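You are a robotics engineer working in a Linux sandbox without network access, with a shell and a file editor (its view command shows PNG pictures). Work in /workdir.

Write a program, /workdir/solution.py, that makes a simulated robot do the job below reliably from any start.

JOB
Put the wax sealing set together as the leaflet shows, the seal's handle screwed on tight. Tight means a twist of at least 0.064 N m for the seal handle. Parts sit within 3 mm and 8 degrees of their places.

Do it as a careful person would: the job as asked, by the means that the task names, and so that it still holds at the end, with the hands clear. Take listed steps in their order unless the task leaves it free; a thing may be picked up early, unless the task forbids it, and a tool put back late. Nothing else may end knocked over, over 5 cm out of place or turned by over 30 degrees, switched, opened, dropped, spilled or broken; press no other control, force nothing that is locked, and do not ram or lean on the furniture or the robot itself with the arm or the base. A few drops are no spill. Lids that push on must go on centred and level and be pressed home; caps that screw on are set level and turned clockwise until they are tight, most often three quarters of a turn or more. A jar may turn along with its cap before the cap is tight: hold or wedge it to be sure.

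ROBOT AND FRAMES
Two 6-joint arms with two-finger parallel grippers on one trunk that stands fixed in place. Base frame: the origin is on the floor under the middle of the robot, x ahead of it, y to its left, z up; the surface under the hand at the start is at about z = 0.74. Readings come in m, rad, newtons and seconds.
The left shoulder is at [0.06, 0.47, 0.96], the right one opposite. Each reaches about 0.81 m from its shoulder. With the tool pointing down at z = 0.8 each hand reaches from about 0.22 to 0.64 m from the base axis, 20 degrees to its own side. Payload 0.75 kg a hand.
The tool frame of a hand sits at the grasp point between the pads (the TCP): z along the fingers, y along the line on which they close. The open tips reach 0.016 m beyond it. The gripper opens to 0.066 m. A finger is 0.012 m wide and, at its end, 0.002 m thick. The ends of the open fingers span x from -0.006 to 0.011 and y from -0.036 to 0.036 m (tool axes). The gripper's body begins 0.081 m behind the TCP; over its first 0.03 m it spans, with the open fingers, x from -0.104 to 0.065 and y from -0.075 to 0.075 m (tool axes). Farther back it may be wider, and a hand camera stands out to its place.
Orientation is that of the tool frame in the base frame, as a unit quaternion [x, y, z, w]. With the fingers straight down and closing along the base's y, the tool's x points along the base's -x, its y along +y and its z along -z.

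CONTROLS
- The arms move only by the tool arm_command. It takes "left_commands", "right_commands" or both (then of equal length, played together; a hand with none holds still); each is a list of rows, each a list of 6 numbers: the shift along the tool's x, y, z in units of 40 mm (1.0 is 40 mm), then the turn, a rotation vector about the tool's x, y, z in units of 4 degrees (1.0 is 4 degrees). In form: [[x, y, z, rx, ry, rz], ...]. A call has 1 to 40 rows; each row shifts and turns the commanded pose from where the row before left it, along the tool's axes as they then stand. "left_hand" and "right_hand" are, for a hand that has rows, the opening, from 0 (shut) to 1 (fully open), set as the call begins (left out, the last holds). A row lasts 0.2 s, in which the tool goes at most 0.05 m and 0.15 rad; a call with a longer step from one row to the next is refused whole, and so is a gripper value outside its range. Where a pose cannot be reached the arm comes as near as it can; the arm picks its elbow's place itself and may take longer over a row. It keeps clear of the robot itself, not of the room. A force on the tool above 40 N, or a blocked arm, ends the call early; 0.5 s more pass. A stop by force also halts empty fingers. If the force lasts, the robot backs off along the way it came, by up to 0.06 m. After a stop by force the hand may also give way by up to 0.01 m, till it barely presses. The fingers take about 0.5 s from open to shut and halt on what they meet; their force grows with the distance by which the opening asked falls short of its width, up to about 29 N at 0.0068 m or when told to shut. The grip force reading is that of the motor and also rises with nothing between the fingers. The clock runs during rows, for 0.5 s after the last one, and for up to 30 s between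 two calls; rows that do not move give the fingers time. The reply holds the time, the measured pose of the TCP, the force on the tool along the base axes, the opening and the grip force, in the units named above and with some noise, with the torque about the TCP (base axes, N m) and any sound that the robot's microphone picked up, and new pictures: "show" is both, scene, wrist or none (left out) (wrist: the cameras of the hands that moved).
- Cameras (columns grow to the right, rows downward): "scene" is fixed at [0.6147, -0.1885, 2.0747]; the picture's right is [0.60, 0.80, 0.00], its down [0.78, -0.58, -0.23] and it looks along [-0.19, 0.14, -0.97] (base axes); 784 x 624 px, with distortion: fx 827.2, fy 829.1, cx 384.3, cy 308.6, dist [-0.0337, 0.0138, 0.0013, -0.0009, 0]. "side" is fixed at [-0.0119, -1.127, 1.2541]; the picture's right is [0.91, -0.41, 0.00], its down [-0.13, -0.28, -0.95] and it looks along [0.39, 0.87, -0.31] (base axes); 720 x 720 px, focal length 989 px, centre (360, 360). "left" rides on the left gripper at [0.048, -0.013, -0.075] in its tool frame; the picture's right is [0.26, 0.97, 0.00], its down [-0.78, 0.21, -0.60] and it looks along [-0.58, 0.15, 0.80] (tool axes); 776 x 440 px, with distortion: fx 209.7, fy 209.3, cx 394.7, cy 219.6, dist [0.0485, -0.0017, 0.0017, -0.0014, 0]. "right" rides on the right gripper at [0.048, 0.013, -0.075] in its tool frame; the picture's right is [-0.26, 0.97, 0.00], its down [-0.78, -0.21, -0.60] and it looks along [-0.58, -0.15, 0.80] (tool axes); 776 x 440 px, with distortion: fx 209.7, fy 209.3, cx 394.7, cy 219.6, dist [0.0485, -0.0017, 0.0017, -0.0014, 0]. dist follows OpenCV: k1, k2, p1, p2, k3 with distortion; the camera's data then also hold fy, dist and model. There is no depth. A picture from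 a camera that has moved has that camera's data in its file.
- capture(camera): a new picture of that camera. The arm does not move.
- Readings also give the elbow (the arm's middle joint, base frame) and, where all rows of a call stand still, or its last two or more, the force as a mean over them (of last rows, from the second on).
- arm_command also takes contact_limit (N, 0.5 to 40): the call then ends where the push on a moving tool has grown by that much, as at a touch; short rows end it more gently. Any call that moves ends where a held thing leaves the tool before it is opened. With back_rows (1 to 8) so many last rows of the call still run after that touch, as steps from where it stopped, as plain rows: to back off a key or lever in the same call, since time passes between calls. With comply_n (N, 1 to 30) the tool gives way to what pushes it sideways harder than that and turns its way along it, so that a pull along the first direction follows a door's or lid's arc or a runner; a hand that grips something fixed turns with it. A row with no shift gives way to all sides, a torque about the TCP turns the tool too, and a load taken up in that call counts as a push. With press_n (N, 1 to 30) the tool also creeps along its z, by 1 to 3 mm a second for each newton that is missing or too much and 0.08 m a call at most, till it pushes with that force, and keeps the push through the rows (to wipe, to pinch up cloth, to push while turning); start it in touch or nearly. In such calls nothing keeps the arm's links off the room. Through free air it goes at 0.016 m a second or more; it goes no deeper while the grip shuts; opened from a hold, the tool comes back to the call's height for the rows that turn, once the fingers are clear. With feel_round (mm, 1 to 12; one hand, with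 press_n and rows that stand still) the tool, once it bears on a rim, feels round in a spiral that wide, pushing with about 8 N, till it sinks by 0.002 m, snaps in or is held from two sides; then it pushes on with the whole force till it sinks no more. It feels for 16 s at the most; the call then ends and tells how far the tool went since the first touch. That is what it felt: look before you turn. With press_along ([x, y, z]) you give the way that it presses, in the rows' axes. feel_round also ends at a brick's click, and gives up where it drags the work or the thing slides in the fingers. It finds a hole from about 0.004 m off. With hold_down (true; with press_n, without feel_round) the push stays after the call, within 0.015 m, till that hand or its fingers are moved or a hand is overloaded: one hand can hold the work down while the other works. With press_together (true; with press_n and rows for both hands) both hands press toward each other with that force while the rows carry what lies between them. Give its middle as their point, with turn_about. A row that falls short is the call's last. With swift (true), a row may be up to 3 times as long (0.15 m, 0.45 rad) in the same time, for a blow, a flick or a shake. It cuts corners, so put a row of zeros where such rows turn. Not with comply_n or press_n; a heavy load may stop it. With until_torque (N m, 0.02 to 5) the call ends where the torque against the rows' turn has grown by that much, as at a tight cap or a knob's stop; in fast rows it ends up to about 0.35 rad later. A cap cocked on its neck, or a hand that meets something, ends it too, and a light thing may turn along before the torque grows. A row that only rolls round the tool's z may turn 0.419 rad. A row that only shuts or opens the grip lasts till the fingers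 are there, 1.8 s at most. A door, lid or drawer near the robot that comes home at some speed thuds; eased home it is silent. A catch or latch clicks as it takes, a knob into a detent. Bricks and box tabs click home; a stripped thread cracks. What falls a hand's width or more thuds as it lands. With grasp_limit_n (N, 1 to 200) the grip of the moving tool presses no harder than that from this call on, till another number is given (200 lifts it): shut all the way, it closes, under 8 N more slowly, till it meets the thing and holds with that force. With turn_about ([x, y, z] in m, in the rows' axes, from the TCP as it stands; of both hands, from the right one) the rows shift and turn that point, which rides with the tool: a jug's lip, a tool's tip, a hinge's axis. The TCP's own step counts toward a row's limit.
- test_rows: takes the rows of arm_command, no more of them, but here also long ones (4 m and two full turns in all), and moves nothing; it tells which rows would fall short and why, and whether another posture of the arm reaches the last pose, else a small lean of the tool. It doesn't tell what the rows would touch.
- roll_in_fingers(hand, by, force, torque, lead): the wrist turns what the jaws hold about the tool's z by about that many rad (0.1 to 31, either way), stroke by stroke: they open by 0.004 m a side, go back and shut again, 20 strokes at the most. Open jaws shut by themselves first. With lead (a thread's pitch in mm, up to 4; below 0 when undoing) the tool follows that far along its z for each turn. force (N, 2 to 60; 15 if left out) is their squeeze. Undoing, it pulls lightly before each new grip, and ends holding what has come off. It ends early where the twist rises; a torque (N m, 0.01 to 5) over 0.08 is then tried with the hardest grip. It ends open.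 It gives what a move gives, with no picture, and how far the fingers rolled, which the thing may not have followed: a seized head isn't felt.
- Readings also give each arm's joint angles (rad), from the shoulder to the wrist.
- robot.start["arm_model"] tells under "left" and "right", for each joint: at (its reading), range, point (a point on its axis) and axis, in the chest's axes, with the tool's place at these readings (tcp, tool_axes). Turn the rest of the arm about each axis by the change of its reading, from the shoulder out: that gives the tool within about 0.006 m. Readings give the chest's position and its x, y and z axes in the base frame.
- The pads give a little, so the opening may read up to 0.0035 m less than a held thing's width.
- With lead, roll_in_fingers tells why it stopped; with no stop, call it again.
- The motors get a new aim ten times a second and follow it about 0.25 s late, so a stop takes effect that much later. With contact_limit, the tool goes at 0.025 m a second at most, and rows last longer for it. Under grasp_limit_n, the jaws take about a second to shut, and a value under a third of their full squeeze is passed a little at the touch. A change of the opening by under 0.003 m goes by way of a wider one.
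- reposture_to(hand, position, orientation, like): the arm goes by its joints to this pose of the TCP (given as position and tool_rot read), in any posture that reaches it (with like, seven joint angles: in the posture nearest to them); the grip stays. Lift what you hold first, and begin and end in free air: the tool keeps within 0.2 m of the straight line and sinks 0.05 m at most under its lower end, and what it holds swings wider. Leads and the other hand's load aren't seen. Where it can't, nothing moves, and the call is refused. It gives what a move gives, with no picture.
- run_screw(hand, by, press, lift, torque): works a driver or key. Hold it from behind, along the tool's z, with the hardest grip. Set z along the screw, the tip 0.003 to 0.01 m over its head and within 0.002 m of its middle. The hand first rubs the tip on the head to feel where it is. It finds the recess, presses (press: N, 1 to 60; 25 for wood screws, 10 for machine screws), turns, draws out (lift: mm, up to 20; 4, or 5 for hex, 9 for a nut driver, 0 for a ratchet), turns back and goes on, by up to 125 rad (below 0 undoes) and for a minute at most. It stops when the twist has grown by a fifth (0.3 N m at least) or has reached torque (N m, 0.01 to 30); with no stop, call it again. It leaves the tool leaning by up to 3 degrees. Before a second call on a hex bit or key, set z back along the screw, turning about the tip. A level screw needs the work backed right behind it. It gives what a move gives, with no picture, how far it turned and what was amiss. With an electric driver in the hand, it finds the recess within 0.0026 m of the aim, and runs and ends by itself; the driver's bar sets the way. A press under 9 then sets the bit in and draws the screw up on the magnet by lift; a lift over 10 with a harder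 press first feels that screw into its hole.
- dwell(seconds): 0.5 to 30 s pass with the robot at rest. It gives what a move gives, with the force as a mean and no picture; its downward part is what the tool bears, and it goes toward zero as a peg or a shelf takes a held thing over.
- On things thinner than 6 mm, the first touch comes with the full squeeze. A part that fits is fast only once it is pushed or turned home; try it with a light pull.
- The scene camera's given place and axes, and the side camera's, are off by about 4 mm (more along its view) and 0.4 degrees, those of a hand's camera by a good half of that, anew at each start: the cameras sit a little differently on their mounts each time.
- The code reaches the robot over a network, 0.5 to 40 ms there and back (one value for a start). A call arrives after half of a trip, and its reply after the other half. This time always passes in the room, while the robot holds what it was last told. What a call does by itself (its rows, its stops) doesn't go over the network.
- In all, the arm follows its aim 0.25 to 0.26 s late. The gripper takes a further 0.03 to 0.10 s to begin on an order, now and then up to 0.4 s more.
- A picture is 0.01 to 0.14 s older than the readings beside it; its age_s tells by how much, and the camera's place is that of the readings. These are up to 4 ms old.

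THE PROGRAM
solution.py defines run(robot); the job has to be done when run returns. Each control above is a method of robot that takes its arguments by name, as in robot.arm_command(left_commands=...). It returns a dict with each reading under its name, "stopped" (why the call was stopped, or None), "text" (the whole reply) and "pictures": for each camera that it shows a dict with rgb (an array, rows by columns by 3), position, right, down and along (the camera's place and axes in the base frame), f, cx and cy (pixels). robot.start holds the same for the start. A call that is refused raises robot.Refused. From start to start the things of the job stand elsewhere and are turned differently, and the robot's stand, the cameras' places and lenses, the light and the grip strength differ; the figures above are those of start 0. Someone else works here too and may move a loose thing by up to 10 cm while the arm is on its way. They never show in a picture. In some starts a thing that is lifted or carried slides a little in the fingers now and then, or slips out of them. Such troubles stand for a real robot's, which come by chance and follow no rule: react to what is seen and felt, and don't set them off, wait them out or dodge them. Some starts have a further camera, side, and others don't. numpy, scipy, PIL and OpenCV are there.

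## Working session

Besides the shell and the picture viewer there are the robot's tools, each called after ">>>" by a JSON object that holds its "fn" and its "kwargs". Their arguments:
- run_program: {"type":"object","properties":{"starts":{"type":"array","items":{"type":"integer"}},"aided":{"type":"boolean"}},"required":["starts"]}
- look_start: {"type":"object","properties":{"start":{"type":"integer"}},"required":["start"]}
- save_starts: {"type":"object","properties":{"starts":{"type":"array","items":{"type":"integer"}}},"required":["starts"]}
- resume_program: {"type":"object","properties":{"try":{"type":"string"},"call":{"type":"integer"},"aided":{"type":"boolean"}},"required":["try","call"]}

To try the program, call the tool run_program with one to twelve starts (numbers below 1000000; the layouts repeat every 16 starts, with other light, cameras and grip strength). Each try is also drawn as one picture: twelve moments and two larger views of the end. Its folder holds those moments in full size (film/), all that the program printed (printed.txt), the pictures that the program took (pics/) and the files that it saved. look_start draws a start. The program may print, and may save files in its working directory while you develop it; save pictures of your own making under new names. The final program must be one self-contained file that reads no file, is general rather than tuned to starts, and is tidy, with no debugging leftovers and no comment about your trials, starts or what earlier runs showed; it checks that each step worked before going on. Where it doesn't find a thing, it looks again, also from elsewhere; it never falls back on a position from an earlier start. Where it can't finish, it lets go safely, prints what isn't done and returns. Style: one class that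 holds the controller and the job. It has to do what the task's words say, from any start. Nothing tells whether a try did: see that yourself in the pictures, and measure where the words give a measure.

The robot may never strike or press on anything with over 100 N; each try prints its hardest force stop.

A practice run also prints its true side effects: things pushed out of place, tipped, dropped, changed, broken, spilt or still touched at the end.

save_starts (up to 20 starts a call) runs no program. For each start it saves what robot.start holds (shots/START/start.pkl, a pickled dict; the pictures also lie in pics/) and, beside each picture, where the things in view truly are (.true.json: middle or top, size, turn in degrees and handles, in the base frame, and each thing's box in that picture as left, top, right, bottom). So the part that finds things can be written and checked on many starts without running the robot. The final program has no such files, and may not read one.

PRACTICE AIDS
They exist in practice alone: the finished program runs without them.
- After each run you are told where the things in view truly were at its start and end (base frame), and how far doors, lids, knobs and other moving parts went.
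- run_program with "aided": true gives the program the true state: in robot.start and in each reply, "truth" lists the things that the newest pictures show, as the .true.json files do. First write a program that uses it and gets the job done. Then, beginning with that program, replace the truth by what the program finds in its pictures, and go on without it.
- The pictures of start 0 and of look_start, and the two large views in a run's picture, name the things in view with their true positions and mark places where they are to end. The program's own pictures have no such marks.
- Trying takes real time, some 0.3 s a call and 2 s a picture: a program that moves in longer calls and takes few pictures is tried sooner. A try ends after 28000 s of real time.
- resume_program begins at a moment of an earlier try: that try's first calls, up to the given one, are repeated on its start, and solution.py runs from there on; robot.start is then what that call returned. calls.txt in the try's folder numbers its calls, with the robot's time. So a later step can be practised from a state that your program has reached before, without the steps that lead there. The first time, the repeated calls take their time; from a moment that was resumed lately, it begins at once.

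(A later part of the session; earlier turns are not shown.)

>>> {"fn": "run_program", "kwargs": {"starts": [1,3], "aided": true}}

```text
start 1: the program ran to its end; ended at 950 s after 627 calls; force stops 0; side effects: none; picture: runs/018_start1/film.png
truly, at the start (base frame, m): sealing set board middle [0.516, -0.025, 0.747], turned -90.0 degrees; tealight middle [0.474, 0.135, 0.747], turned -58.0 degrees; stove pillar middle [0.384, 0.191, 0.773], turned -81.0 degrees; stove pillar middle [0.391, 0.146, 0.773], turned -81.0 degrees; stove pillar middle [0.398, 0.1, 0.773], turned -81.0 degrees; stove ring middle [0.525, -0.198, 0.745], turned -72.0 degrees; melting spoon middle [0.358, -0.158, 0.748], turned -80.0 degrees; square seal head middle [0.429, -0.224, 0.75], turned 173.0 degrees; seal handle middle [0.33, -0.021, 0.773], turned 37.0 degrees; pillar rack middle [0.394, 0.123, 0.746], turned -81.0 degrees; daisy washi roll middle [0.379, -0.454, 0.747], turned -90.0 degrees; maple washi roll middle [0.306, -0.454, 0.755], turned -90.0 degrees; letter-m type block middle [0.426, 0.33, 0.752], turned -87.0 degrees; starry washi roll middle [0.452, -0.454, 0.747], turned -90.0 degrees; sealing set leaflet middle [0.695, -0.025, 0.873], turned -90.0 degrees; letter-u type block middle [0.511, 0.335, 0.752], turned -94.0 degrees
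truly, at the end (base frame, m): sealing set board middle [0.521, -0.026, 0.747], turned -95.0 degrees; tealight middle [0.523, 0.01, 0.759], turned -60.0 degrees; stove pillar middle [0.506, -0.016, 0.775], turned -50.0 degrees; stove pillar middle [0.511, 0.038, 0.775], turned -82.0 degrees; stove pillar middle [0.554, 0.007, 0.775], turned -49.0 degrees; stove ring middle [0.524, 0.009, 0.801], turned -95.0 degrees; melting spoon middle [0.548, -0.022, 0.805], turned -49.0 degrees; square seal head middle [0.531, -0.082, 0.767], turned -92.0 degrees; seal handle middle [0.566, -0.083, 0.762], turned 102.0 degrees; maple washi roll middle [0.306, -0.454, 0.755], turned -90.0 degrees; spotted washi roll middle [0.306, -0.527, 0.747], turned -90.0 degrees; letter-w type block middle [0.376, 0.483, 0.752], turned -86.0 degrees; daisy washi roll middle [0.379, -0.454, 0.747], turned -90.0 degrees; locking wedge middle [0.361, 0.55, 0.75], turned -10.0 degrees; maple washi roll middle [0.379, -0.527, 0.747], turned -90.0 degrees; striped washi roll middle [0.306, -0.6, 0.747], turned -90.0 degrees
Step failed: stopped in row 3 (right hand): the held thing left the tool; the commanded pose is now the measured one [P92]
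Step failed: stopped in row 3 (right hand): the held thing left the tool; the commanded pose is now the measured one [P97]
Step failed: not where it should be: handle [P99]
Step failed: not where it should be: handle [P101]
Step failed: no hand can take the handle [P102]
Step failed: no hand can take the handle [P103]
Step failed: no hand can take the handle [P104]
Step failed: no hand can take the handle [P105]
Step failed: no hand can take the handle [P106]
Step failed: no hand can take the handle [P107]
Step failed: no hand can take the handle [P108]
Step failed: no hand can take the handle [P109]
Step failed: no hand can take the handle [P110]
Not done: handle, tightening the handle [P110]

start 3: the program ran to its end; ended at 2164 s after 1138 calls; force stops 0; side effects: none; picture: runs/018_start3/film.png
truly, at the start (base frame, m): sealing set board middle [0.481, -0.012, 0.747], turned -91.0 degrees; tealight middle [0.514, 0.221, 0.747], turned 50.0 degrees; stove pillar middle [0.376, 0.168, 0.773], turned -94.0 degrees; stove pillar middle [0.373, 0.122, 0.773], turned -94.0 degrees; stove pillar middle [0.37, 0.076, 0.773], turned -94.0 degrees; stove ring middle [0.526, -0.19, 0.745], turned -70.0 degrees; melting spoon middle [0.353, -0.206, 0.748], turned -86.0 degrees; square seal head middle [0.439, -0.139, 0.75], turned 122.0 degrees; seal handle middle [0.369, 0.238, 0.773], turned 117.0 degrees; letter-m type block middle [0.426, 0.33, 0.752], turned -87.0 degrees; pillar rack middle [0.372, 0.099, 0.746], turned -94.0 degrees; letter-u type block middle [0.511, 0.335, 0.752], turned -94.0 degrees; letter-t type block middle [0.411, 0.41, 0.752], turned -85.0 degrees; letter-w type block middle [0.376, 0.483, 0.752], turned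 -86.0 degrees; type holder middle [0.516, 0.505, 0.753], turned -90.0 degrees; letter-v type block middle [0.431, 0.545, 0.752], turned -95.0 degrees
truly, at the end (base frame, m): sealing set board middle [0.51, -0.029, 0.747], turned -125.0 degrees; tealight middle [0.53, 0.001, 0.759], turned 1.0 degrees; stove pillar middle [0.533, 0.032, 0.775], turned -122.0 degrees; stove pillar middle [0.502, -0.012, 0.775], turned -121.0 degrees; stove pillar middle [0.556, -0.017, 0.775], turned -122.0 degrees; stove ring middle [0.53, 0.001, 0.801], turned -124.0 degrees; melting spoon middle [0.494, -0.014, 0.805], turned -159.0 degrees; square seal head middle [0.479, -0.073, 0.761], turned 142.0 degrees; seal handle middle [0.479, -0.073, 0.797], turned -26.0 degrees; maple washi roll middle [0.306, -0.454, 0.755], turned -90.0 degrees; spotted washi roll middle [0.306, -0.527, 0.747], turned -90.0 degrees; letter-w type block middle [0.376, 0.483, 0.752], turned -86.0 degrees; locking wedge middle [0.361, 0.55, 0.75], turned -10.0 degrees; daisy washi roll middle [0.379, -0.454, 0.747], turned -90.0 degrees; maple washi roll middle [0.379, -0.527, 0.747], turned -90.0 degrees; letter-t type block middle [0.411, 0.41, 0.752], turned -85.0 degrees
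Step failed: the handle does not get tight [P153]
Step failed: cannot find: pillar 2 [P166]
Step failed: cannot find: pillar 2 [P172]
Step failed: cannot find: pillar 2 [P178]
Step failed: cannot find: pillar 2 [P184]
Step failed: cannot find: pillar 2 [P190]
Step failed: cannot find: pillar 2 [P196]
Step failed: cannot find: pillar 2 [P202]
Step failed: cannot find: pillar 2 [P208]
Step failed: cannot find: pillar 2 [P214]
Step failed: cannot find: pillar 2 [P220]
Step failed: cannot find: pillar 2 [P226]
Step failed: cannot find: pillar 2 [P232]
Not done: pillar 1, pillar 2 [P232]
```

```bash
cd /workdir; tail -1 runs/018_start1/log.txt runs/018_start3/log.txt 2>/dev/null || for r in 1 3; do tail -n1 runs/018_start$r/log.txt; done; grep -n "^>" runs/018_start1/log.txt | head -40; du -sh runs/018_start1; ls -la --time-style=full-iso runs/018_start1/log.txt runs/018_start3/log.txt runs/018_start1/p001.pkl runs/018_start3/p001.pkl
```

```text
END 896.5 1375.9504659175873
END 2163.8 2772.219407558441
1:>survey  #0 t0/0
15:>align left  #3 t13/32
20:>align right  #8 t52/54
26:>fit tealight  #14 t76/73
72:>fit pillar 1  #50 t126/129
128:>fit pillar 3  #96 t172/190
183:>fit pillar 2  #140 t220/258
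233:>fit ring  #180 t262/315
281:>fit spoon  #220 t318/385
336:>fit head  #265 t366/452
383:>fit handle  #303 t407/513
429:>screw  #340 t445/578
733:>recover  #558 t758/1099
742:>screw  #565 t774/1126
794:>recover  #596 t826/1200
802:>screw  #603 t842/1216
809:>recover  #606 t856/1229
816:>fit handle  #612 t871/1244
822:>recover  #615 t884/1255
827:>fit handle  #619 t896/1268
832:>recover  #619 t896/1273
836:>fit handle  #620 t896/1281
841:>recover  #620 t896/1286
845:>fit handle  #621 t896/1294
850:>recover  #621 t896/1299
853:>fit handle  #622 t896/1306
858:>recover  #622 t896/1311
862:>fit handle  #623 t896/1318
867:>recover  #623 t896/1323
871:>fit handle  #624 t896/1331
876:>recover  #624 t896/1336
880:>fit handle  #625 t896/1344
885:>recover  #625 t896/1349
889:>fit handle  #626 t896/1356
894:>recover  #626 t896/1362
898:>fit handle  #627 t896/1371
110M	runs/018_start1
-rw-r--r-- 1 agent agent  51607 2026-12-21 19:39:30.622504624 +0000 runs/018_start1/log.txt
-rw-r--r-- 1 agent agent 685991 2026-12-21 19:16:42.942838284 +0000 runs/018_start1/p001.pkl
-rw-r--r-- 1 agent agent  88291 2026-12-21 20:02:48.074891692 +0000 runs/018_start3/log.txt
-rw-r--r-- 1 agent agent 742819 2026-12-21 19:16:44.086838284 +0000 runs/018_start3/p001.pkl
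```

View /workdir/runs/018_start1/film.png

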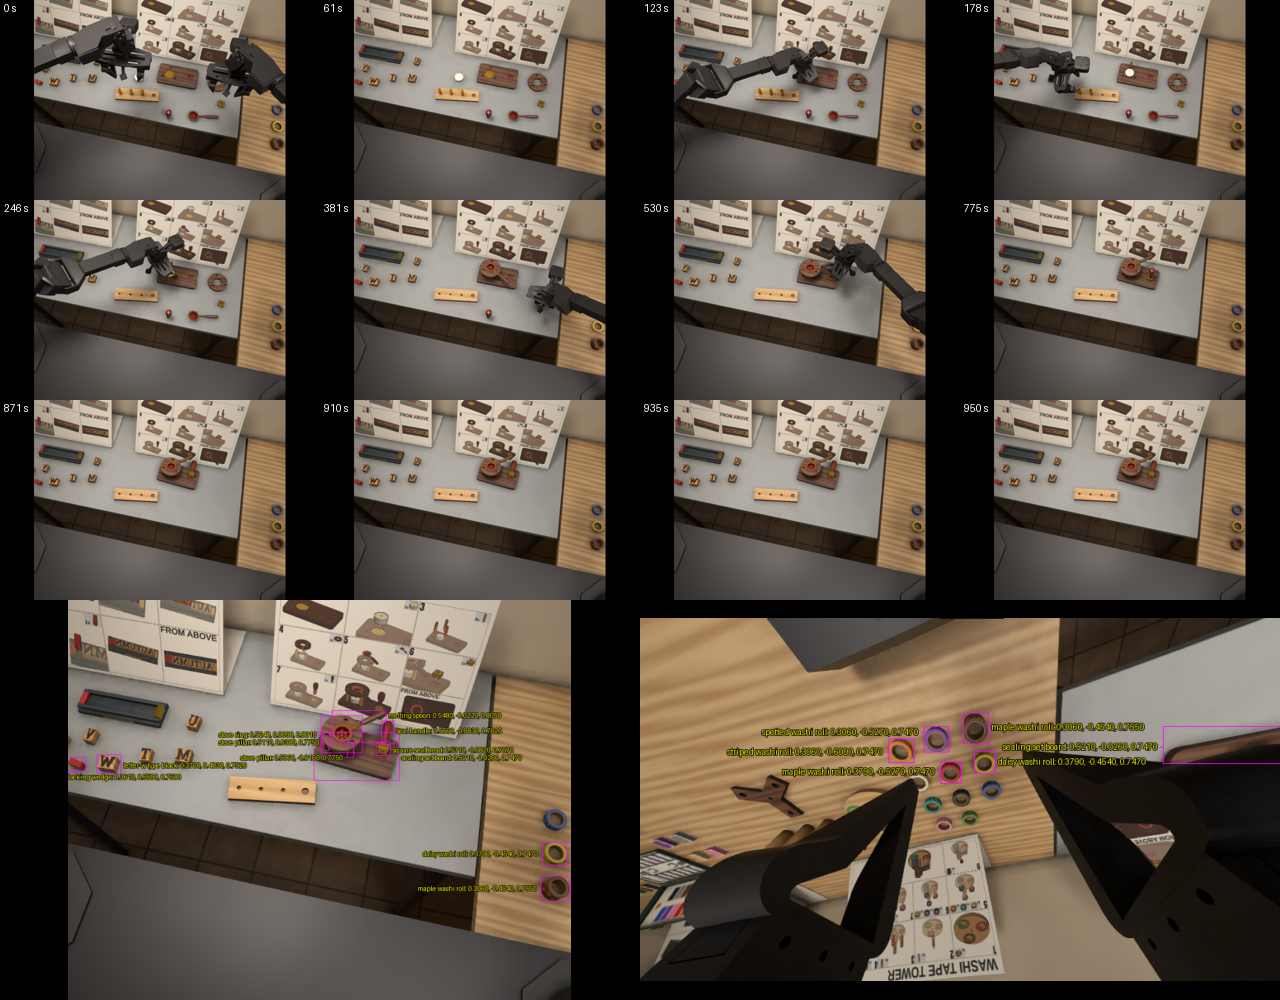

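```bash
cd /workdir; sed -n 1,128p runs/018_start1/log.txt | cut -c1-170
```

```text
>survey  #0 t0/0
 >travel left [262.8 460.1 986.5]/-178/180  #0 t0/0
 >travel right [ 262.8 -460.1  986.5]/178/180  #1 t7/3
 P1 #3 
 spot board (None, '[520.4 -17.7 740. ] ax[-0. -0.] yaw-89.9')
 spot rack (None, '[397.1 129.9 740. ] ax[-0. -0.] yaw98.8')
 spot ring (None, '[ 529.2 -190.6  740. ] ax[ 0. -0.] yaw47.7')
 spot spoon (None, '[ 354.8 -113.1  755. ] ax[ 1.2 -6.5] yaw-79.1')
 spot tealight (None, '[476.5 142.3 740. ] ax[0. 0.] yaw-0.0')
 spot handle (None, '[332.8 -15.5 740. ] ax[-0. -0.] yaw-0.0')
 spot head (None, '[ 433.  -217.2  740. ] ax[-0. -0.] yaw-6.5')
 spot pillar 1 ('rack', '[400.4 106.7 744.7] ax[-0.  0.] yaw98.8')
 spot pillar 2 ('rack', '[393.3 152.1 744.7] ax[-0.  0.] yaw98.8')
 spot pillar 3 ('rack', '[386.2 197.6 744.7] ax[-0.  0.] yaw98.8')
>align left  #3 t13/32
 >travel left [499.6   2.6 885.5]/133/160 0.066  #3 t13/32
 P2 #6 lef/80:99(3mm) boa/407:96(5mm) spo/32:66 hea/46:89
 >travel left [405.8 117.2 858. ]/134/175 0.066  #6 t48/49
 P3 #8 boa/310:100 rac/187:98 pil3/84:95 pil1/82:93 tea/81:91 pil2/82:87 rin/64:98 han/61:100
>align right  #8 t52/54
 >travel left [262.8 460.1 986.5]/-178/180  #8 t52/54
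 >travel right [507.3 -34.2 887.4]/-136/165 0.066  #9 t61/58
 P4 #12 rig/80:100(3mm) boa/341:98(4mm) rac/123:99 rin/69:90 pil1/56:88 tea/53:83 pil2/48:85 pil3/33:88
 >travel right [382.7 100.  855.2]/-120/155 0.066  #12 t72/69
 P5 #14 rac/259:100 boa/184:98 pil2/82:93 pil1/81:94 tea/64:84 pil3/55:91
>fit tealight  #14 t76/73
 plan tealight cost=0.4982 hand=left grasp=[-1.5  2.6 25.7]/120/160 end=7
 >take tealight left [-1.5  2.6 25.7]/120/160  #14 t76/73
  >travel right [ 262.8 -460.1  986.5]/178/180  #14 t76/73
  >travel left [473.5 139.3 801.4]/131/160 0.066  #16 t88/80
  P6 #18 boa/172:98 rac/156:98 pil1/163:95 tea/93:88+88
  P7 #20 tea/184:86+89 rac/154:80 pil1/157:92 boa/135:99
  P8 #22 tea/184:89 boa/139:99 rac/140:91 pil1/98:96
  >settle left [473.7 139.6 765.7]/131/160 across=0.8 height=1.3 #22 t100/92
   c [ 0.4  0.7 -3.2] went [ 0.5  1.  -2. ] F [ 1.  -0.6  3.1]
   c [ 0.1  0.1 -1.8] went [ 0.1  0.3 -1.9] F [-0.4 -1.   3.1]
  <settle True
  >grip left 0  #24 t102/93
  <grip 0.0364
  P9 #27 rac/181:99 pil1/164:95 tea/135:91 boa/82:100 spo/36:75
    held tealight [ 5.   0.1 25. ] ax[-19.9   0.9] yaw117.8 on board [-161.6  -43.6   14.2] ax[-0.3  1.7] yaw101.3 w 0.0364
 plan tealight cost=0.2622 hand=left grasp=[-2.4  3.2 25.2]/119/160 end=7
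 >put tealight board [-36.    0.   11.3]/105/0  #27 t104/98
  >travel left [514.7  15.3 797.3]/134/160  #27 t104/98
  P10 #31 boa/282:93 tea/131:95 hea/45:82
    held tealight [ 5.2  0.2 24.8] ax[-20.5   1.2] yaw116.6 on board [-35.4  -1.2  32.6] ax[0.5 0.6] yaw106.3 w 0.0364
  P11 #33 boa/280:94 tea/131:90 hea/40:85
    held tealight [ 5.2  0.2 24.7] ax[-20.5   1.3] yaw116.5 on board [-33.5   1.3  25.6] ax[-0.4 -0.1] yaw105.3 w 0.0364
  >settle left [514.6  15.1 782. ]/133/159 [ 5.2  0.2 24.7] 0.6  #33 t112/108
   c [-0.9  1.8 -6.1] went [-0.3  1.4 -5.8] F [ 2.1 -3.7  2.1]
   c [-0.7  0.8 -2. ] went [-0.8  0.9 -2.5] F [ 3.1 -3.3  2.8]
  <settle True
  P12 #36 boa/284:93 tea/131:88+85 hea/28:89
    held tealight [ 5.2  0.2 24.7] ax[-20.4   1.2] yaw116.5 on board [-35.7  -0.2  17.5] ax[-0.2 -0.2] yaw105.1 w 0.0364
  >sink left [514.6  15.2 776.4]/133/159 [ 5.2  0.2 24.7] 0.0027 0.6  #36 t114/112
   c [ 0.1  0.2 -2.2] went [-0.6  0.8 -3.4] F [-6.9  9.4  2.6]
   c [ 0.6 -0.3  0. ] went [ 0.1 -0.2 -0.1] F [-10.9  12.    3. ]
   c [ 0.5 -0.2  0. ] went [ 0.1 -0.2 -0.2] F [-11.1  12.    1.8]
   c [ 0.4 -0.  -2.2] went [ 0.1  0.2 -2.1] F [-11.8  13.    2.6]
   c [ 0.3 -0.1 -2.2] went [ 1.  -0.8 -0.4] F [-12.1  12.6   3.8]
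   c [-0.4  0.4 -2.2] went [ 0.9 -0.8 -0.4] F [ 3.3 -3.6  7.5]
   c [-1.   1.  -2.2] went [ 0.1  0.1 -0. ] F [ 3.1 -3.   6.9]
   c [-1.   0.9 -2.2] went [-0.7  1.  -0. ] F [-1.5  1.3  6.1]
   c [-0.5  0.2 -2.2] went [ 0.   0.  -0.1] F [ 0.3 -0.1  7.5]
  P13 #46 boa/273:95 tea/100:94 hea/26:96
    held tealight [ 5.3  0.1 24.6] ax[-21.4   0.6] yaw116.6 on board [-35.7   0.1  11.1] ax[1.  0.2] yaw104.9 w 0.0364
  >let_go tealight board  #46 t122/123
   >grip left 0.0504  #47 t123/124
   <grip 0.0502
   P14 #50 boa/316:91 tea/152:74+87+86
      tealight on board [-35.7  -0.8  11.6] ax[-0.   1.5] yaw105.2 
>fit pillar 1  #50 t126/129
 plan pillar 1 cost=0.9039 hand=left grasp=[ 4.4 -0.  47.7]/-0/155 end=15
 >take pillar 1 left [ 4.4 -0.  47.7]/-0/155  #50 t126/129
  >travel left [398.5 106.3 847. ]/99/155 0.066  #50 t126/129
  P15 #53 boa/276:99 rac/126:100 rin/107:98 pil1/81:98 spo/78:73 hea/38:92 pil2/26:88
  P16 #55 boa/171:99 rac/128:100 pil2/119:91 rin/107:98 pil1/78:95 hea/37:92
  P17 #57 rac/205:100 pil1/162:98 pil2/160:86 boa/115:92 rin/102:98 hea/36:94
  >settle left [398.3 106.2 792.5]/99/155 across=0.8 height=1.3 #57 t136/143
   c [ 0.6  0.2 -3.4] went [ 1.5 -1.  -3. ] F [ 0.3 -0.7  2.7]
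   c [-0.4  0.9 -1.3] went [-0.6  1.3 -1.3] F [-4.1  2.9  0.3]
  <settle True
  >grip left 0  #59 t138/144
  <grip 0.0108
  P18 #62 rac/193:100 pil2/160:89 pil1/105:97 boa/93:99 rin/51:96
    held pillar 1 [15.9  0.1 45.6] ax[-24.4  -0.1] yaw0.2 on board [-125.9 -118.4   19.4] ax[ 0.1 -0.1] yaw-171.3 w 0.0108
 plan pillar 1 cost=0.4289 hand=left grasp=[ 5.1  0.  48. ]/0/155 end=15
 >put pillar 1 board [-36.  31.   7.]/-135/0  #62 t141/150
  >travel left [545.3  16.2 820.3]/135/155  #62 t141/150
  P19 #66 boa/286:97 rin/162:99 tea/157:84 pil1/106:95 hea/38:79
    held pillar 1 [15.8  0.  45.7] ax[-24.2  -0.1] yaw0.2 on board [-34.4  31.2  36.3] ax[-0.5 -0.3] yaw-134.9 w 0.0108
  P20 #68 boa/298:97 tea/181:75 rin/140:100 pil1/106:92 hea/26:85
    held pillar 1 [15.8  0.1 45.7] ax[-24.2  -0.1] yaw0.2 on board [-35.4  31.7  25.2] ax[-0.5 -0.3] yaw-134.9 w 0.0108
  >settle left [545.5  16.  805.3]/135/155 [15.8  0.1 45.7] 0.6  #68 t150/162
   c [-0.5  0.4 -5.7] went [-1.   1.5 -7.7] F [-4.8  5.4  2.8]
   c [ 0.2 -0.7 -0.3] went [-0.3 -0.4 -1.5] F [-1.9  2.9  2.5]
   c [ 0.4 -0.4  0.7] went [-0.1 -0.2 -0.1] F [-5.4  4.5  1.8]
   c [ 0.5 -0.2  0.8] went [ 0.   0.  -0.2] F [0.  0.7 2.7]
   c [ 0.5 -0.2  0.9] went [ 0.   0.1 -0.2] F [0.3 0.1 1.7]
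   c [ 0.5 -0.3  1.1] went [ 0.1  0.4 -0.1] F [-7.9  7.2  0.6]
   c [ 0.4 -0.6  1.1] went [ 0.3 -0.2  1.3] F [-13.8  13.4   1.7]
   c [ 0.2 -0.5  0.2] went [ 0.7 -0.6  0.3] F [-5.3  5.1  2. ]
  <settle False
  P21 #77 boa/246:93 tea/181:80 rin/122:99 pil1/106:92 hea/22:95
    held pillar 1 [15.8  0.1 45.7] ax[-24.3  -0.1] yaw0.2 on board [-36.1  31.2  17.1] ax[-0. -0.] yaw-134.8 w 0.0108
  >sink left [545.5  16.  795.3]/135/155 [15.8  0.1 45.7] 0.007 0.6  #77 t156/171
   c [-0.1 -0.1 -2.2] went [ 0.7 -0.3  0.3] F [-7.9  8.3  2.5]
   c [-0.6  0.2 -1.4] went [-0.5 -1.  -1.2] F [-1.1  0.3  2.9]
   c [-0.2  0.9 -0.2] went [-0.4 -0.5 -0.4] F [-3.9  2.5  1.8]
   c [0.  1.2 0. ] went [-0.5  2.1 -1.8] F [-13.7  12.7   0.1]
   c [ 0.4 -0.3  0. ] went [0.8 0.7 0.4] F [-9.4  8.6  0.9]
   c [-0.2 -0.7  0. ] went [ 0.1 -0.7 -0.1] F [ 3.9 -2.3  1.9]
   c [-0.3 -0.2 -2.2] went [ 0.5 -0.4 -0.7] F [ 2.5 -1.8  2.8]
   c [-0.6  0.1  0. ] went [-0.7 -0.3 -0.4] F [ 3.2 -1.6  2. ]
   c [-0.1  0.3 -2.2] went [-0.3  0.2 -1.3] F [ 2.9 -3.2  2.8]
   c [ 0.1  0.1 -2.2] went [ 0.   0.  -2.3] F [ 5.  -3.8  2.6]
   c [ 0.   0.1 -2.2] went [ 0.2 -0.3 -2.2] F [ 1.9 -1.3  2.5]
   c [-0.1  0.3 -2.2] went [ 0.6  0.1 -0.2] F [ 1.8 -2.   3.4]
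   c [-0.5  0.3 -2.2] went [ 0.5 -0.3 -0.1] F [0.1 0.1 6.6]
   c [-0.8  0.5 -2.2] went [ 0.4 -0.3 -0.1] F [ 9.4 -9.5  9.2]
  P22 #92 boa/233:95 tea/167:87 rin/110:99 pil1/92:92 hea/22:77
    held pillar 1 [16.5  0.3 45.2] ax[-25.1  -0.4] yaw0.1 on board [-35.8  31.5   7.2] ax[ 0.4 -0. ] yaw-134.9 w 0.0108
  >let_go pillar 1 board  #92 t168/185
   >grip left 0.0248  #93 t169/186
   <grip 0.0248
   P23 #96 boa/260:98 rin/104:99 tea/92:87 pil1/80:95 hea/42:86
      pillar 1 on board [-35.7  31.4   7.1] ax[ 0.1 -0.3] yaw-135.0 
>fit pillar 3  #96 t172/190
```

```bash
cd /workdir; sed -n 429,815p runs/018_start1/log.txt | grep -v "grip" | awk '/^ *s /{n++; if(NR>215|| n%3==0) print; next}{print}' | cut -c1-150 | sed 's/  */ /g'
```

```text
>screw #340 t445/578
 >plan_strokes #340 t445/578
 <plan_strokes right,[-2.7 0. 56.5]/180/160,..28
 >travel right [519.3 -81.1 863.3]/-75/160 0.04 #340 t445/579
 P78 #344 boa/244:93 spo/198:25 rin/140:85 han/119:73+73+71+72 hea/49:88 rac/31:97 pil3/21:86
 handle on board [53.7 0.7 27.1] ax[-0.1 0.4] yaw105.8 board [517.6 -25. 740. ] ax[-0.1 0.1] yaw-90.0
 P79 #346 boa/233:95 han/228:78+79 spo/149:28 rin/107:73 hea/49:90 rac/46:98
 handle on board [53.7 0.7 26.9] ax[-0.2 0.3] yaw105.3 board [517.5 -25. 740. ] ax[-0.1 0.1] yaw-90.0
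 >settle right [518.9 -81.3 823.6]/-75/160 [0. 0. 8.] across=1 height=3 turn=2 #346 t455/591
 c [-0.5 -0.2 -2.7] went [-1.3 -1. -6. ] F [-14.6 -10. 0.2]
 c [0.4 0.6 1.5] went [0.4 0.4 1. ] F [-16. -10.4 0. ]
 <settle True
 >stroke right 27 #348 t457/595
 s [-0.2 0.5 0.5 0. -0.2 0.1] Fz 4.8 Tz 15 w 0.0223
 s [ 0.3 1.3 0.3 -0.4 -0.2 0.2] Fz 5.9 Tz -66 w 0.0223
 s [ 0. 0.2 0.5 0.1 -0.1 0.1] Fz 8.3 Tz -55 w 0.0223
 <stroke False
 P80 #361 boa/231:94 han/232:78+78 spo/151:29 rin/98:91 rac/49:98 hea/49:86
 handle on board [53.8 0.6 26.9] ax[0.1 0.6] yaw105.1 board [517.5 -25.7 740. ] ax[-0.1 0.1] yaw-90.1
 >settle right [518.7 -82. 823.6]/-75/160 [0. 0. 8.] across=1 height=3 turn=2 #361 t477/634
 c [ 0.4 -1.5 1.3] went [-0.5 -0.1 1.3] F [-15.7 -10.6 0.3]
 c [ 0.7 -1.4 0.4] went [ 0.7 -2.5 -1.4] F [7. 4.6 1.5]
 <settle True
 >stroke right 27 #363 t480/637
 s [-0.1 0.5 0.5 0.1 -0.3 0.1] Fz 3.0 Tz 7 w 0.0227
 s [ 0.1 1.1 0.5 -0.5 -0. 0.2] Fz 6.4 Tz -46 w 0.0227
 s [-0.3 0.3 0.4 -0.2 -0.2 0. ] Fz 8.6 Tz -55 w 0.0227
 <stroke False
 P81 #376 boa/232:93 han/229:81+82 spo/151:30 rin/101:91 hea/49:65 rac/49:100
 handle on board [53.9 0.3 26.6] ax[-0. 0.6] yaw105.2 board [517.9 -26.3 740. ] ax[-0.1 0.1] yaw-90.0
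 >settle right [518.9 -82.7 823.2]/-75/160 [0. 0. 8.] across=1 height=3 turn=2 #376 t501/674
 c [ 0.7 -2.1 0.1] went [ 0.1 -1.7 -0.6] F [-5.8 -2.6 1.2]
 c [ 0.6 -1. 0.5] went [ 1. -0.9 0.3] F [-7.7 -5.5 1.4]
 <settle True
 >stroke right 27 #378 t503/676
 s [ 0.4 0.8 0.5 -0. -0.1 0.1] Fz 3.8 Tz 6 w 0.0223
 s [ 0.1 0.7 0.2 -0.4 -0.1 0.3] Fz 7.1 Tz -30 w 0.0223
 s [ 0.1 0.2 0. -0. 0.1 0.1] Fz 7.9 Tz -28 w 0.0223
 <stroke False
 P82 #391 boa/234:89+90 han/228:78+81 spo/151:27 rin/101:89 rac/54:98 hea/49:63
 handle on board [54. 0.2 26.1] ax[-0.1 0.5] yaw105.2 board [517.8 -26.7 740. ] ax[-0.1 0.1] yaw-90.0
 >settle right [518.7 -83.2 822.7]/-75/160 [0. 0. 8.] across=1 height=3 turn=2 #391 t524/717
 c [ 0.1 -1.6 0.1] went [ 0.4 -0.7 -0. ] F [0. 0.6 1. ]
 c [-0.1 -1.1 0.1] went [-0.6 -1.5 -1.7] F [-2.1 -2.3 1.6]
 <settle True
 >stroke right 27 #393 t526/719
 s [-0.6 0.7 0.3 -0.2 -0.2 0.2] Fz 3.3 Tz 33 w 0.0224
 s [-0.3 0.9 0.2 -0. -0.1 0.5] Fz 6.2 Tz -10 w 0.0224
 s [-0.3 0.7 -0.1 -0. -0.1 0. ] Fz 7.6 Tz -54 w 0.0224
 <stroke False
 P83 #406 boa/233:94 han/230:80+81 spo/154:31 rin/102:89 rac/56:98 hea/49:61
 handle on board [54.1 0.1 25.8] ax[-0. 0.8] yaw105.2 board [518. -26.7 740. ] ax[-0.1 0.1] yaw-90.0
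 >settle right [518.8 -83.3 822.5]/-75/160 [0. 0. 8.] across=1 height=3 turn=2 #406 t546/751
 c [ 1.5 -1.6 -0.2] went [ 1.4 -1.1 0.3] F [-4.4 -2.6 0.7]
 c [ 0.4 -0.8 -0.4] went [0.3 0.7 0.3] F [-10.2 -7.1 2. ]
 c [ 0.2 -1.3 -0.6] went [ 0.4 -1.5 -0.6] F [-7.7 -6. 0.9]
 <settle True
 >stroke right 27 #409 t549/753
 s [-0.1 0.4 0.9 0.1 -0.3 -0. ] Fz 4.5 Tz 24 w 0.0221
 s [-0.3 0.7 0.8 -0.5 0.1 0.2] Fz 6.8 Tz -8 w 0.0221
 s [-0.1 0.3 0.7 -0.2 -0.1 0.2] Fz 6.4 Tz -16 w 0.0221
 <stroke False
 P84 #422 boa/234:93 han/232:78+78 spo/153:27 rin/100:89 rac/57:98 hea/49:59
 handle on board [54.1 0.1 25.5] ax[-0. 0.8] yaw105.1 board [518. -27.1 740. ] ax[-0.1 0.1] yaw-90.0
 >settle right [518.8 -83.8 822.1]/-75/160 [0. 0. 8.] across=1 height=3 turn=2 #422 t570/790
 c [ 1.2 -0.7 0.9] went [-0.1 0.4 -0.1] F [-15.7 -11.2 0.8]
 c [ 1.3 -1. 1. ] went [ 2.3 -0.4 1.6] F [-15.8 -10. 0.2]
 c [-0.3 -0.7 -0.2] went [ 0. -0.1 -0.1] F [-6.2 -4. 1.5]
 c [-0.3 -0.7 -0.1] went [ 0.9 -0.9 -0.4] F [3.2 2. 1.8]
 c [-0.9 -0.1 0.2] went [-1.3 -0.9 -1.5] F [-2.1 -1.6 0.4]
 <settle True
 >stroke right 27 #427 t574/794
 s [ 0.6 0.8 0.8 -0.2 -0.1 0.2] Fz 3.0 Tz 17 w 0.0228
 s [-0.3 0.7 0.6 0. 0.1 0.3] Fz 8.0 Tz 18 w 0.0228
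 s [-0.3 0.7 0.3 -0.1 -0. 0.2] Fz 6.5 Tz -35 w 0.0228
 <stroke False
 P85 #440 boa/233:91 han/228:84+82 spo/148:30 rin/106:92 rac/50:98 hea/49:63
 handle on board [54.3 0.2 25.5] ax[0.1 0.7] yaw105.0 board [517.8 -27.1 740. ] ax[-0.1 0.1] yaw-90.2
 >settle right [518.5 -84. 822.2]/-75/160 [0. 0. 8.] across=1 height=3 turn=2 #440 t594/825
 c [ 0.4 -2.9 -0. ] went [ 0. -1.9 -0.8] F [4.9 3.2 1.8]
 c [ 0.4 -1.5 0.5] went [ 0. -2.2 0. ] F [-12.9 -8.1 0.7]
 <settle True
 >stroke right 27 #442 t596/826
 s [-0.4 0.9 0.8 0.2 -0.2 0.2] Fz 2.3 Tz 11 w 0.0221
 s [-0.6 1.1 0.8 -0.2 -0.2 0.4] Fz 6.7 Tz -29 w 0.0221
 s [-0.5 0.4 0.6 -0. -0.1 0. ] Fz 8.5 Tz -40 w 0.0221
 <stroke False
 P86 #455 boa/235:91 han/227:81+81 spo/154:27 rin/105:92 rac/55:98 hea/49:63
 handle on board [54.3 0.2 24.8] ax[-0. 0.8] yaw105.0 board [517.9 -27.3 740. ] ax[-0.1 0.1] yaw-90.1
 >settle right [518.7 -84.2 821.5]/-75/160 [0. 0. 8.] across=1 height=3 turn=2 #455 t617/861
 c [ 1.6 -2.6 0.5] went [ 1.1 -1.2 0. ] F [-11.4 -6.5 0.8]
 c [ 0.8 -1.8 0.5] went [ 1.1 -1.9 0. ] F [-15.9 -9.4 0.7]
 <settle True
 >stroke right 27 #457 t618/863
 s [ 0.2 0.5 0.4 -0.1 -0. 0.3] Fz 3.9 Tz -5 w 0.0223
 s [-0.4 0.7 0.4 0. -0.2 0.3] Fz 6.0 Tz -53 w 0.0223
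 s [-0.3 0.3 0.3 -0.3 -0.1 0.3] Fz 7.4 Tz -30 w 0.0223
 <stroke False
 P87 #470 boa/234:92 han/229:77+77 spo/152:28 rin/112:88 rac/55:98 hea/49:59
 handle on board [54.2 0.2 24.5] ax[0.2 0.8] yaw105.0 board [517.8 -27.3 740. ] ax[-0.1 0.1] yaw-90.2
 >settle right [518.5 -84. 821.2]/-75/160 [0. 0. 8.] across=1 height=3 turn=2 #470 t639/898
 c [ 0.3 -1.2 -0.1] went [-1.1 -0. -1.4] F [2.4 2.5 1.6]
 c [ 1.1 -1.2 0.9] went [-0.1 -0.5 -0.8] F [-13.5 -8.4 0.6]
 c [ 1.1 -0.9 1.5] went [ 2.5 -1.3 2. ] F [-15.2 -9.6 0.9]
 <settle True
 >stroke right 27 #473 t642/901
 s [ 0.1 0.4 0.5 0.1 -0.1 0.1] Fz 3.6 Tz 12 w 0.0219
 s [-0.4 1.1 0.4 -0.4 0.1 0.3] Fz 6.4 Tz -1 w 0.0219
 s [ 0.2 0.3 0.2 -0.1 0.1 -0.1] Fz 7.0 Tz -48 w 0.0219
 <stroke False
 P88 #486 boa/233:91 han/223:82+82 spo/154:28 rin/107:94 rac/58:98 hea/49:71
 handle on board [54. -0. 24.1] ax[-0.1 0.8] yaw103.9 board [518. -27.5 740. ] ax[-0.1 0.1] yaw-90.1
 >settle right [518.5 -84.1 820.7]/-75/160 [0. 0. 8.] across=1 height=3 turn=2 #486 t662/931
 c [ 1.7 -2.1 -0.3] went [ 1.7 -1.9 -0.1] F [-11.6 -8. 0.6]
 c [ 0.5 -0.8 -0.2] went [ 0.5 -0.9 -0.3] F [-9.9 -5.7 1.5]
 <settle True
 >stroke right 27 #488 t664/932
 s [-0.7 0.6 1. -0.2 -0.3 0.1] Fz 2.7 Tz -54 w 0.0221
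 s [-0.7 1.2 0.7 -0.1 -0.1 0.2] Fz 7.2 Tz -44 w 0.0221
 s [ 0.2 0.3 0.4 -0.1 0. 0.1] Fz 7.2 Tz -72 w 0.0221
 <stroke False
 P89 #501 boa/233:91 han/229:83+81 spo/154:25 rin/107:93 rac/54:98 hea/49:69
 handle on board [54. -0.1 23.6] ax[-0.3 0.7] yaw103.9 board [517.9 -27.5 740.1] ax[-0.1 0.1] yaw-90.2
 >settle right [518.3 -84. 820.3]/-75/160 [0. 0. 8.] across=1 height=3 turn=2 #501 t685/963
 c [ 1.6 -3.2 -0.3] went [ 0.6 -2.7 -2.4] F [-8.2 -5.3 1.6]
 c [ 1.1 -1.3 1.4] went [ 0.9 -1. 0.3] F [-5.8 -2.3 1.5]
 c [ 0.5 -0.6 1.3] went [ 0.2 -0.9 -0. ] F [-10. -6.2 1.7]
 <settle True
 >stroke right 27 #504 t687/965
 s [-0.4 1.2 0.6 0.1 -0.3 0.2] Fz 2.7 Tz 32 w 0.0219
 s [-0.5 1.6 0.7 -0.1 -0.2 0.1] Fz 6.2 Tz -130 w 0.0219
 s [ 1.2 -1. 1.5 -0.2 -0.2 -0.6] Fz 7.3 Tz -288 w 0.0222
 <stroke False
 P90 #517 boa/233:93 han/228:79+79 spo/151:28 rin/113:89 hea/49:59 rac/49:100
 handle on board [54.2 0.1 23.5] ax[0.1 0.7] yaw103.8 board [517.7 -27.1 740.1] ax[-0.1 0.1] yaw-90.3
 >settle right [518.3 -83.8 820.2]/-75/160 [0. 0. 8.] across=1 height=3 turn=2 #517 t708/1004
 c [ 0.3 -2.1 0.4] went [ 0. -1.5 -0.1] F [-8.6 -4.8 0.9]
 c [ 0.3 -1.1 0.4] went [-1.4 -2.1 -3.1] F [-13.9 -8.2 0.6]
 c [1.2 0.4 2.6] went [0.4 0. 0.3] F [-11.8 -8.3 -0.5]
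 c [1. 0.4 2.4] went [2.8 2. 1.7] F [3. 3.1 2.5]
 c [-1. -1. 1.2] went [-0.6 -1.9 -1.4] F [14.7 10.3 -2.4]
 c [-0.5 0.3 2.2] went [-1. -0.8 0.1] F [13.6 9.1 -3.2]
 c [0.1 0.9 2.1] went [-0.4 -0.6 0.9] F [14.6 10. -1.8]
 c [0.4 1.3 1.5] went [-0.1 1. 1.2] F [-3.1 -3. -4.7]
 <settle False
 >stroke right 27 #525 t715/1013
 s [-0.3 1. 0.4 0.1 -0.1 -0.5] Fz 1.4 Tz -276 w 0.0221
 s [ 1.3 -1.9 0.4 -0.2 -0.2 0.3] Fz 1.5 Tz -183 w 0.0218
 <stroke True
 P91 #533 han/230:84+85 boa/215:97 rin/101:82 spo/94:18 rac/63:97 hea/60:80 tea/22:68
 handle on board [54.4 0.2 24.2] ax[-0. 0.] yaw103.4 board [518.8 -28.4 740.1] ax[-0.1 0.1] yaw-90.8
 >settle right [517.2 -85.3 820.9]/-110/160 [0. 0. 8.] across=1 height=3 turn=2 #533 t726/1035
 c [ 0.2 -3.1 -3.4] went [ 0.2 -1.7 -2.1] F [3.3 3.8 2.4]
 c [ 0. -1.8 -2. ] went [-0.5 -1.2 -1.6] F [-8. -4.7 0.5]
 c [ 0.4 -1. -0.8] went [ 0.5 -0.9 -0.5] F [-3.7 -2.6 2. ]
 <settle True
 >stroke right 20 #536 t728/1037
 s [ 0.6 0.5 1. 0.5 -0.1 -0.7] Fz 3.1 Tz -208 w 0.0225
 s [ 0.2 0.4 1.7 -0. -0.4 0.5] Fz 2.0 Tz -43 w 0.0222
 s [ 0.2 0.5 2. 0.1 0.3 -0.4] Fz 6.5 Tz -281 w 0.0222
 s [ 0.7 1.1 2.3 -0.1 -0.5 0.7] Fz 5.8 Tz -48 w 0.022
 s [ 0.2 0.7 2.8 0.3 -0.3 -0.5] Fz 7.4 Tz -279 w 0.0225
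 s [ 0.4 0.4 3.6 -0.6 -0.2 0.5] Fz 4.8 Tz -84 w 0.0224
 s [ 0.1 0.4 4. 0.1 0.1 -0.8] Fz 5.7 Tz -359 w 0.0224
 <stroke False
 P92 #547 han/229:79+77 boa/226:92 spo/153:29 rin/110:91 hea/50:76 rac/49:100 tea/22:73
 handle on board [54.2 0.3 23.4] ax[-0.2 0.3] yaw103.3 board [520.1 -28.5 740.1] ax[-0.1 0.1] yaw-93.4
 >settle right [518. -85.3 820.1]/-75/160 [0. 0. 8.] across=1 height=3 turn=2 #547 t746/1074
 c [-1.6 0. 0.3] went [-2. -0.9 -2.6] F [2. 1.4 2.1]
 c [-0.2 0.6 2.1] went [-1.1 0.1 -2.3] F [15.9 10.9 -2.1]
 c [0.6 0.5 3.7] went [ 0. -0. 0.4] F [10.6 6.9 -3.6]
 c [0.6 0.6 3.4] went [0.4 0.1 2.2] F [ 0.1 0. -3.5]
 <settle True
 >stroke right 27 #551 t750/1078
 s [-0.6 1.6 0.3 0.4 0.6 -1.8] Fz 0.4 Tz -293 w 0.022
 s [-0.3 2.7 0.7 0.1 -0.2 0.3] Fz 2.5 Tz -90 w 0.0221
 s [-0.5 0.7 0.5 0.2 -0.1 -0.7] Fz -0.5 Tz -265 w 0.022
 s [ 1.5 -0.6 0.8 -0.2 -0.4 0.7] Fz 3.5 Tz -99 w 0.0216
 STOPPED stopped in row 3 (right hand): the held thing left the tool; the commanded pose is now the measured one
 TEXT stopped in row 3 (right hand): the held thing left the tool; the commanded pose is now the measured one
 >anchor right #557 t758/1098
PRINT Step failed: stopped in row 3 (right hand): the held thing left the tool; the commanded pose is now the measured one
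>recover #558 t758/1099
 >survey #561 t764/1110
 >travel right [ 262.8 -460.1 986.5]/178/180 #561 t764/1110
 P93 #565 boa/246:48 rac/223:82 spo/158:67 rin/128:86(3mm) han/79:57 hea/35:77 pil2/23:83
 spot board False
>screw #565 t774/1126
 >plan_strokes #565 t774/1126
 <plan_strokes right,[-2.7 0. 56.5]/180/160,..29
 >travel right [519.8 -83.5 860.2]/-70/160 0.04 #565 t774/1126
 P94 #568 boa/258:95 spo/129:32 han/116:89+88 rin/107:89 rac/92:53 hea/50:74
 handle on board [54.4 0.2 23.7] ax[-0.2 0.4] yaw103.4 board [521.1 -27. 740.1] ax[-0.1 0.1] yaw-93.4
 P95 #570 han/230:84+77 boa/225:96 spo/137:24 rin/98:96 rac/78:44 hea/50:76
 handle on board [54.3 0.1 23.7] ax[-0.1 0.5] yaw103.3 board [521.1 -27. 740.1] ax[-0.1 0.1] yaw-93.4
 >settle right [518.9 -83.8 820.3]/-70/160 [0. 0. 8.] across=1 height=3 turn=2 #570 t793/1145
 c [-1.2 -0.4 -3.7] went [-2. 0.2 -5.9] F [-2. -0.5 2.7]
 <settle True
 >stroke right 28 #571 t794/1145
 s [-0.7 2.3 1.1 0.6 0.2 -0.9] Fz 5.3 Tz -133 w 0.0222
 s [ 0.2 3.2 1.9 0.5 -0.1 -0.8] Fz 5.3 Tz -231 w 0.0226
 s [ 0.2 0.4 2.3 0.1 -0.3 -0.1] Fz 3.7 Tz -176 w 0.0219
 <stroke True
 P96 #578 han/231:85+85 boa/217:97 spo/121:21 rin/120:92 hea/53:87 rac/43:93(4mm) pil3/21:81
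 handle on board [54.5 0.4 23.7] ax[-0.2 0.1] yaw103.6 board [523.3 -27.5 740.1] ax[-0.1 0.1] yaw-94.5
 >settle right [518.6 -84.5 820.4]/-105/160 [0. 0. 8.] across=1 height=3 turn=2 #578 t804/1163
 c [ 0.3 -1.3 1. ] went [-0.1 -0.8 -0.1] F [-11.1 -8.1 1.4]
 c [ 0.4 -0.8 1. ] went [ 0.5 -0.4 0.1] F [-10.4 -5.9 0.7]
 <settle True
 >stroke right 21 #580 t806/1165
 s [ 0.5 1.4 0.3 1. 0.3 -1.5] Fz 3.8 Tz -265 w 0.022
 s [ 0.2 1. 1.2 -0.1 -0.3 0.2] Fz 2.1 Tz -146 w 0.0222
 <stroke True
 P97 #586 han/228:83+81 boa/224:96 spo/118:20 rin/116:89 hea/51:84 rac/47:94
 handle on board [54.6 0.5 24. ] ax[-0. 0.] yaw103.0 board [523. -28.1 740.1] ax[-0.1 0.1] yaw-94.8
 >settle right [518.1 -85.1 820.7]/-105/160 [0. 0. 8.] across=1 height=3 turn=2 #586 t814/1180
 c [-1.1 -0.3 -0.3] went [-0.5 -0.5 -0.4] F [-11.8 -8.2 0.3]
 c [-0.8 0.1 -0.1] went [0.2 0.2 0.7] F [-4.1 -2.6 2. ]
 c [-0.9 -0.1 -0.6] went [-1.6 -0.2 -1.7] F [-8.3 -6.4 1.1]
 <settle True
 >stroke right 21 #589 t817/1183
 s [ 0.7 1.4 0.9 0.6 0.3 -1.5] Fz 3.9 Tz -244 w 0.0219
 s [ 0.9 1.9 1.4 0.1 -0.6 0.1] Fz 2.9 Tz -109 w 0.0225
 s [ 0.2 0.6 1.5 -0. -0.1 -0.4] Fz 6.5 Tz -244 w 0.0221
 s [ 2.9 -1.9 2. -0.2 -0.4 0.3] Fz 6.4 Tz -84 w 0.0218
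 STOPPED stopped in row 3 (right hand): the held thing left the tool; the commanded pose is now the measured one
 TEXT stopped in row 3 (right hand): the held thing left the tool; the commanded pose is now the measured one
 >anchor right #595 t825/1200
PRINT Step failed: stopped in row 3 (right hand): the held thing left the tool; the commanded pose is now the measured one
>recover #596 t826/1200
 >survey #599 t831/1205
 >travel right [ 262.8 -460.1 986.5]/178/180 #599 t831/1205
 P98 #603 boa/240:94 rac/223:85 spo/159:35 rin/130:88 han/77:44 hea/35:66 pil2/23:91
>screw #603 t842/1216
 >plan_strokes #603 t842/1216
 <plan_strokes right,[-3.4 0. 56.3]/180/155,..31
 >travel right [518.6 -84.5 860.3]/-65/155 0.04 #603 t842/1217
 P99 #606 boa/278:81+65 han/231:18+18+33+38 spo/111:27 rac/99:99 rin/85:91 hea/49:8 pil1/27:74
 handle on board [54.5 0.5 23.9] ax[-0.1 -0.1] yaw103.0 board [521.5 -27.2 740.1] ax[-0.1 0.1] yaw-95.1
PRINT Step failed: not where it should be: handle
>recover #606 t856/1229
 >survey #608 t859/1231
 >travel right [ 262.8 -460.1 986.5]/178/180 #608 t859/1231
 P100 #612 boa/239:95 rac/223:85 spo/159:43 rin/130:88 han/78:46 hea/35:66 pil2/23:87
 spot handle (None, '[565.4 -84. 740. ] ax[-0. 0.] yaw0.0')
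```

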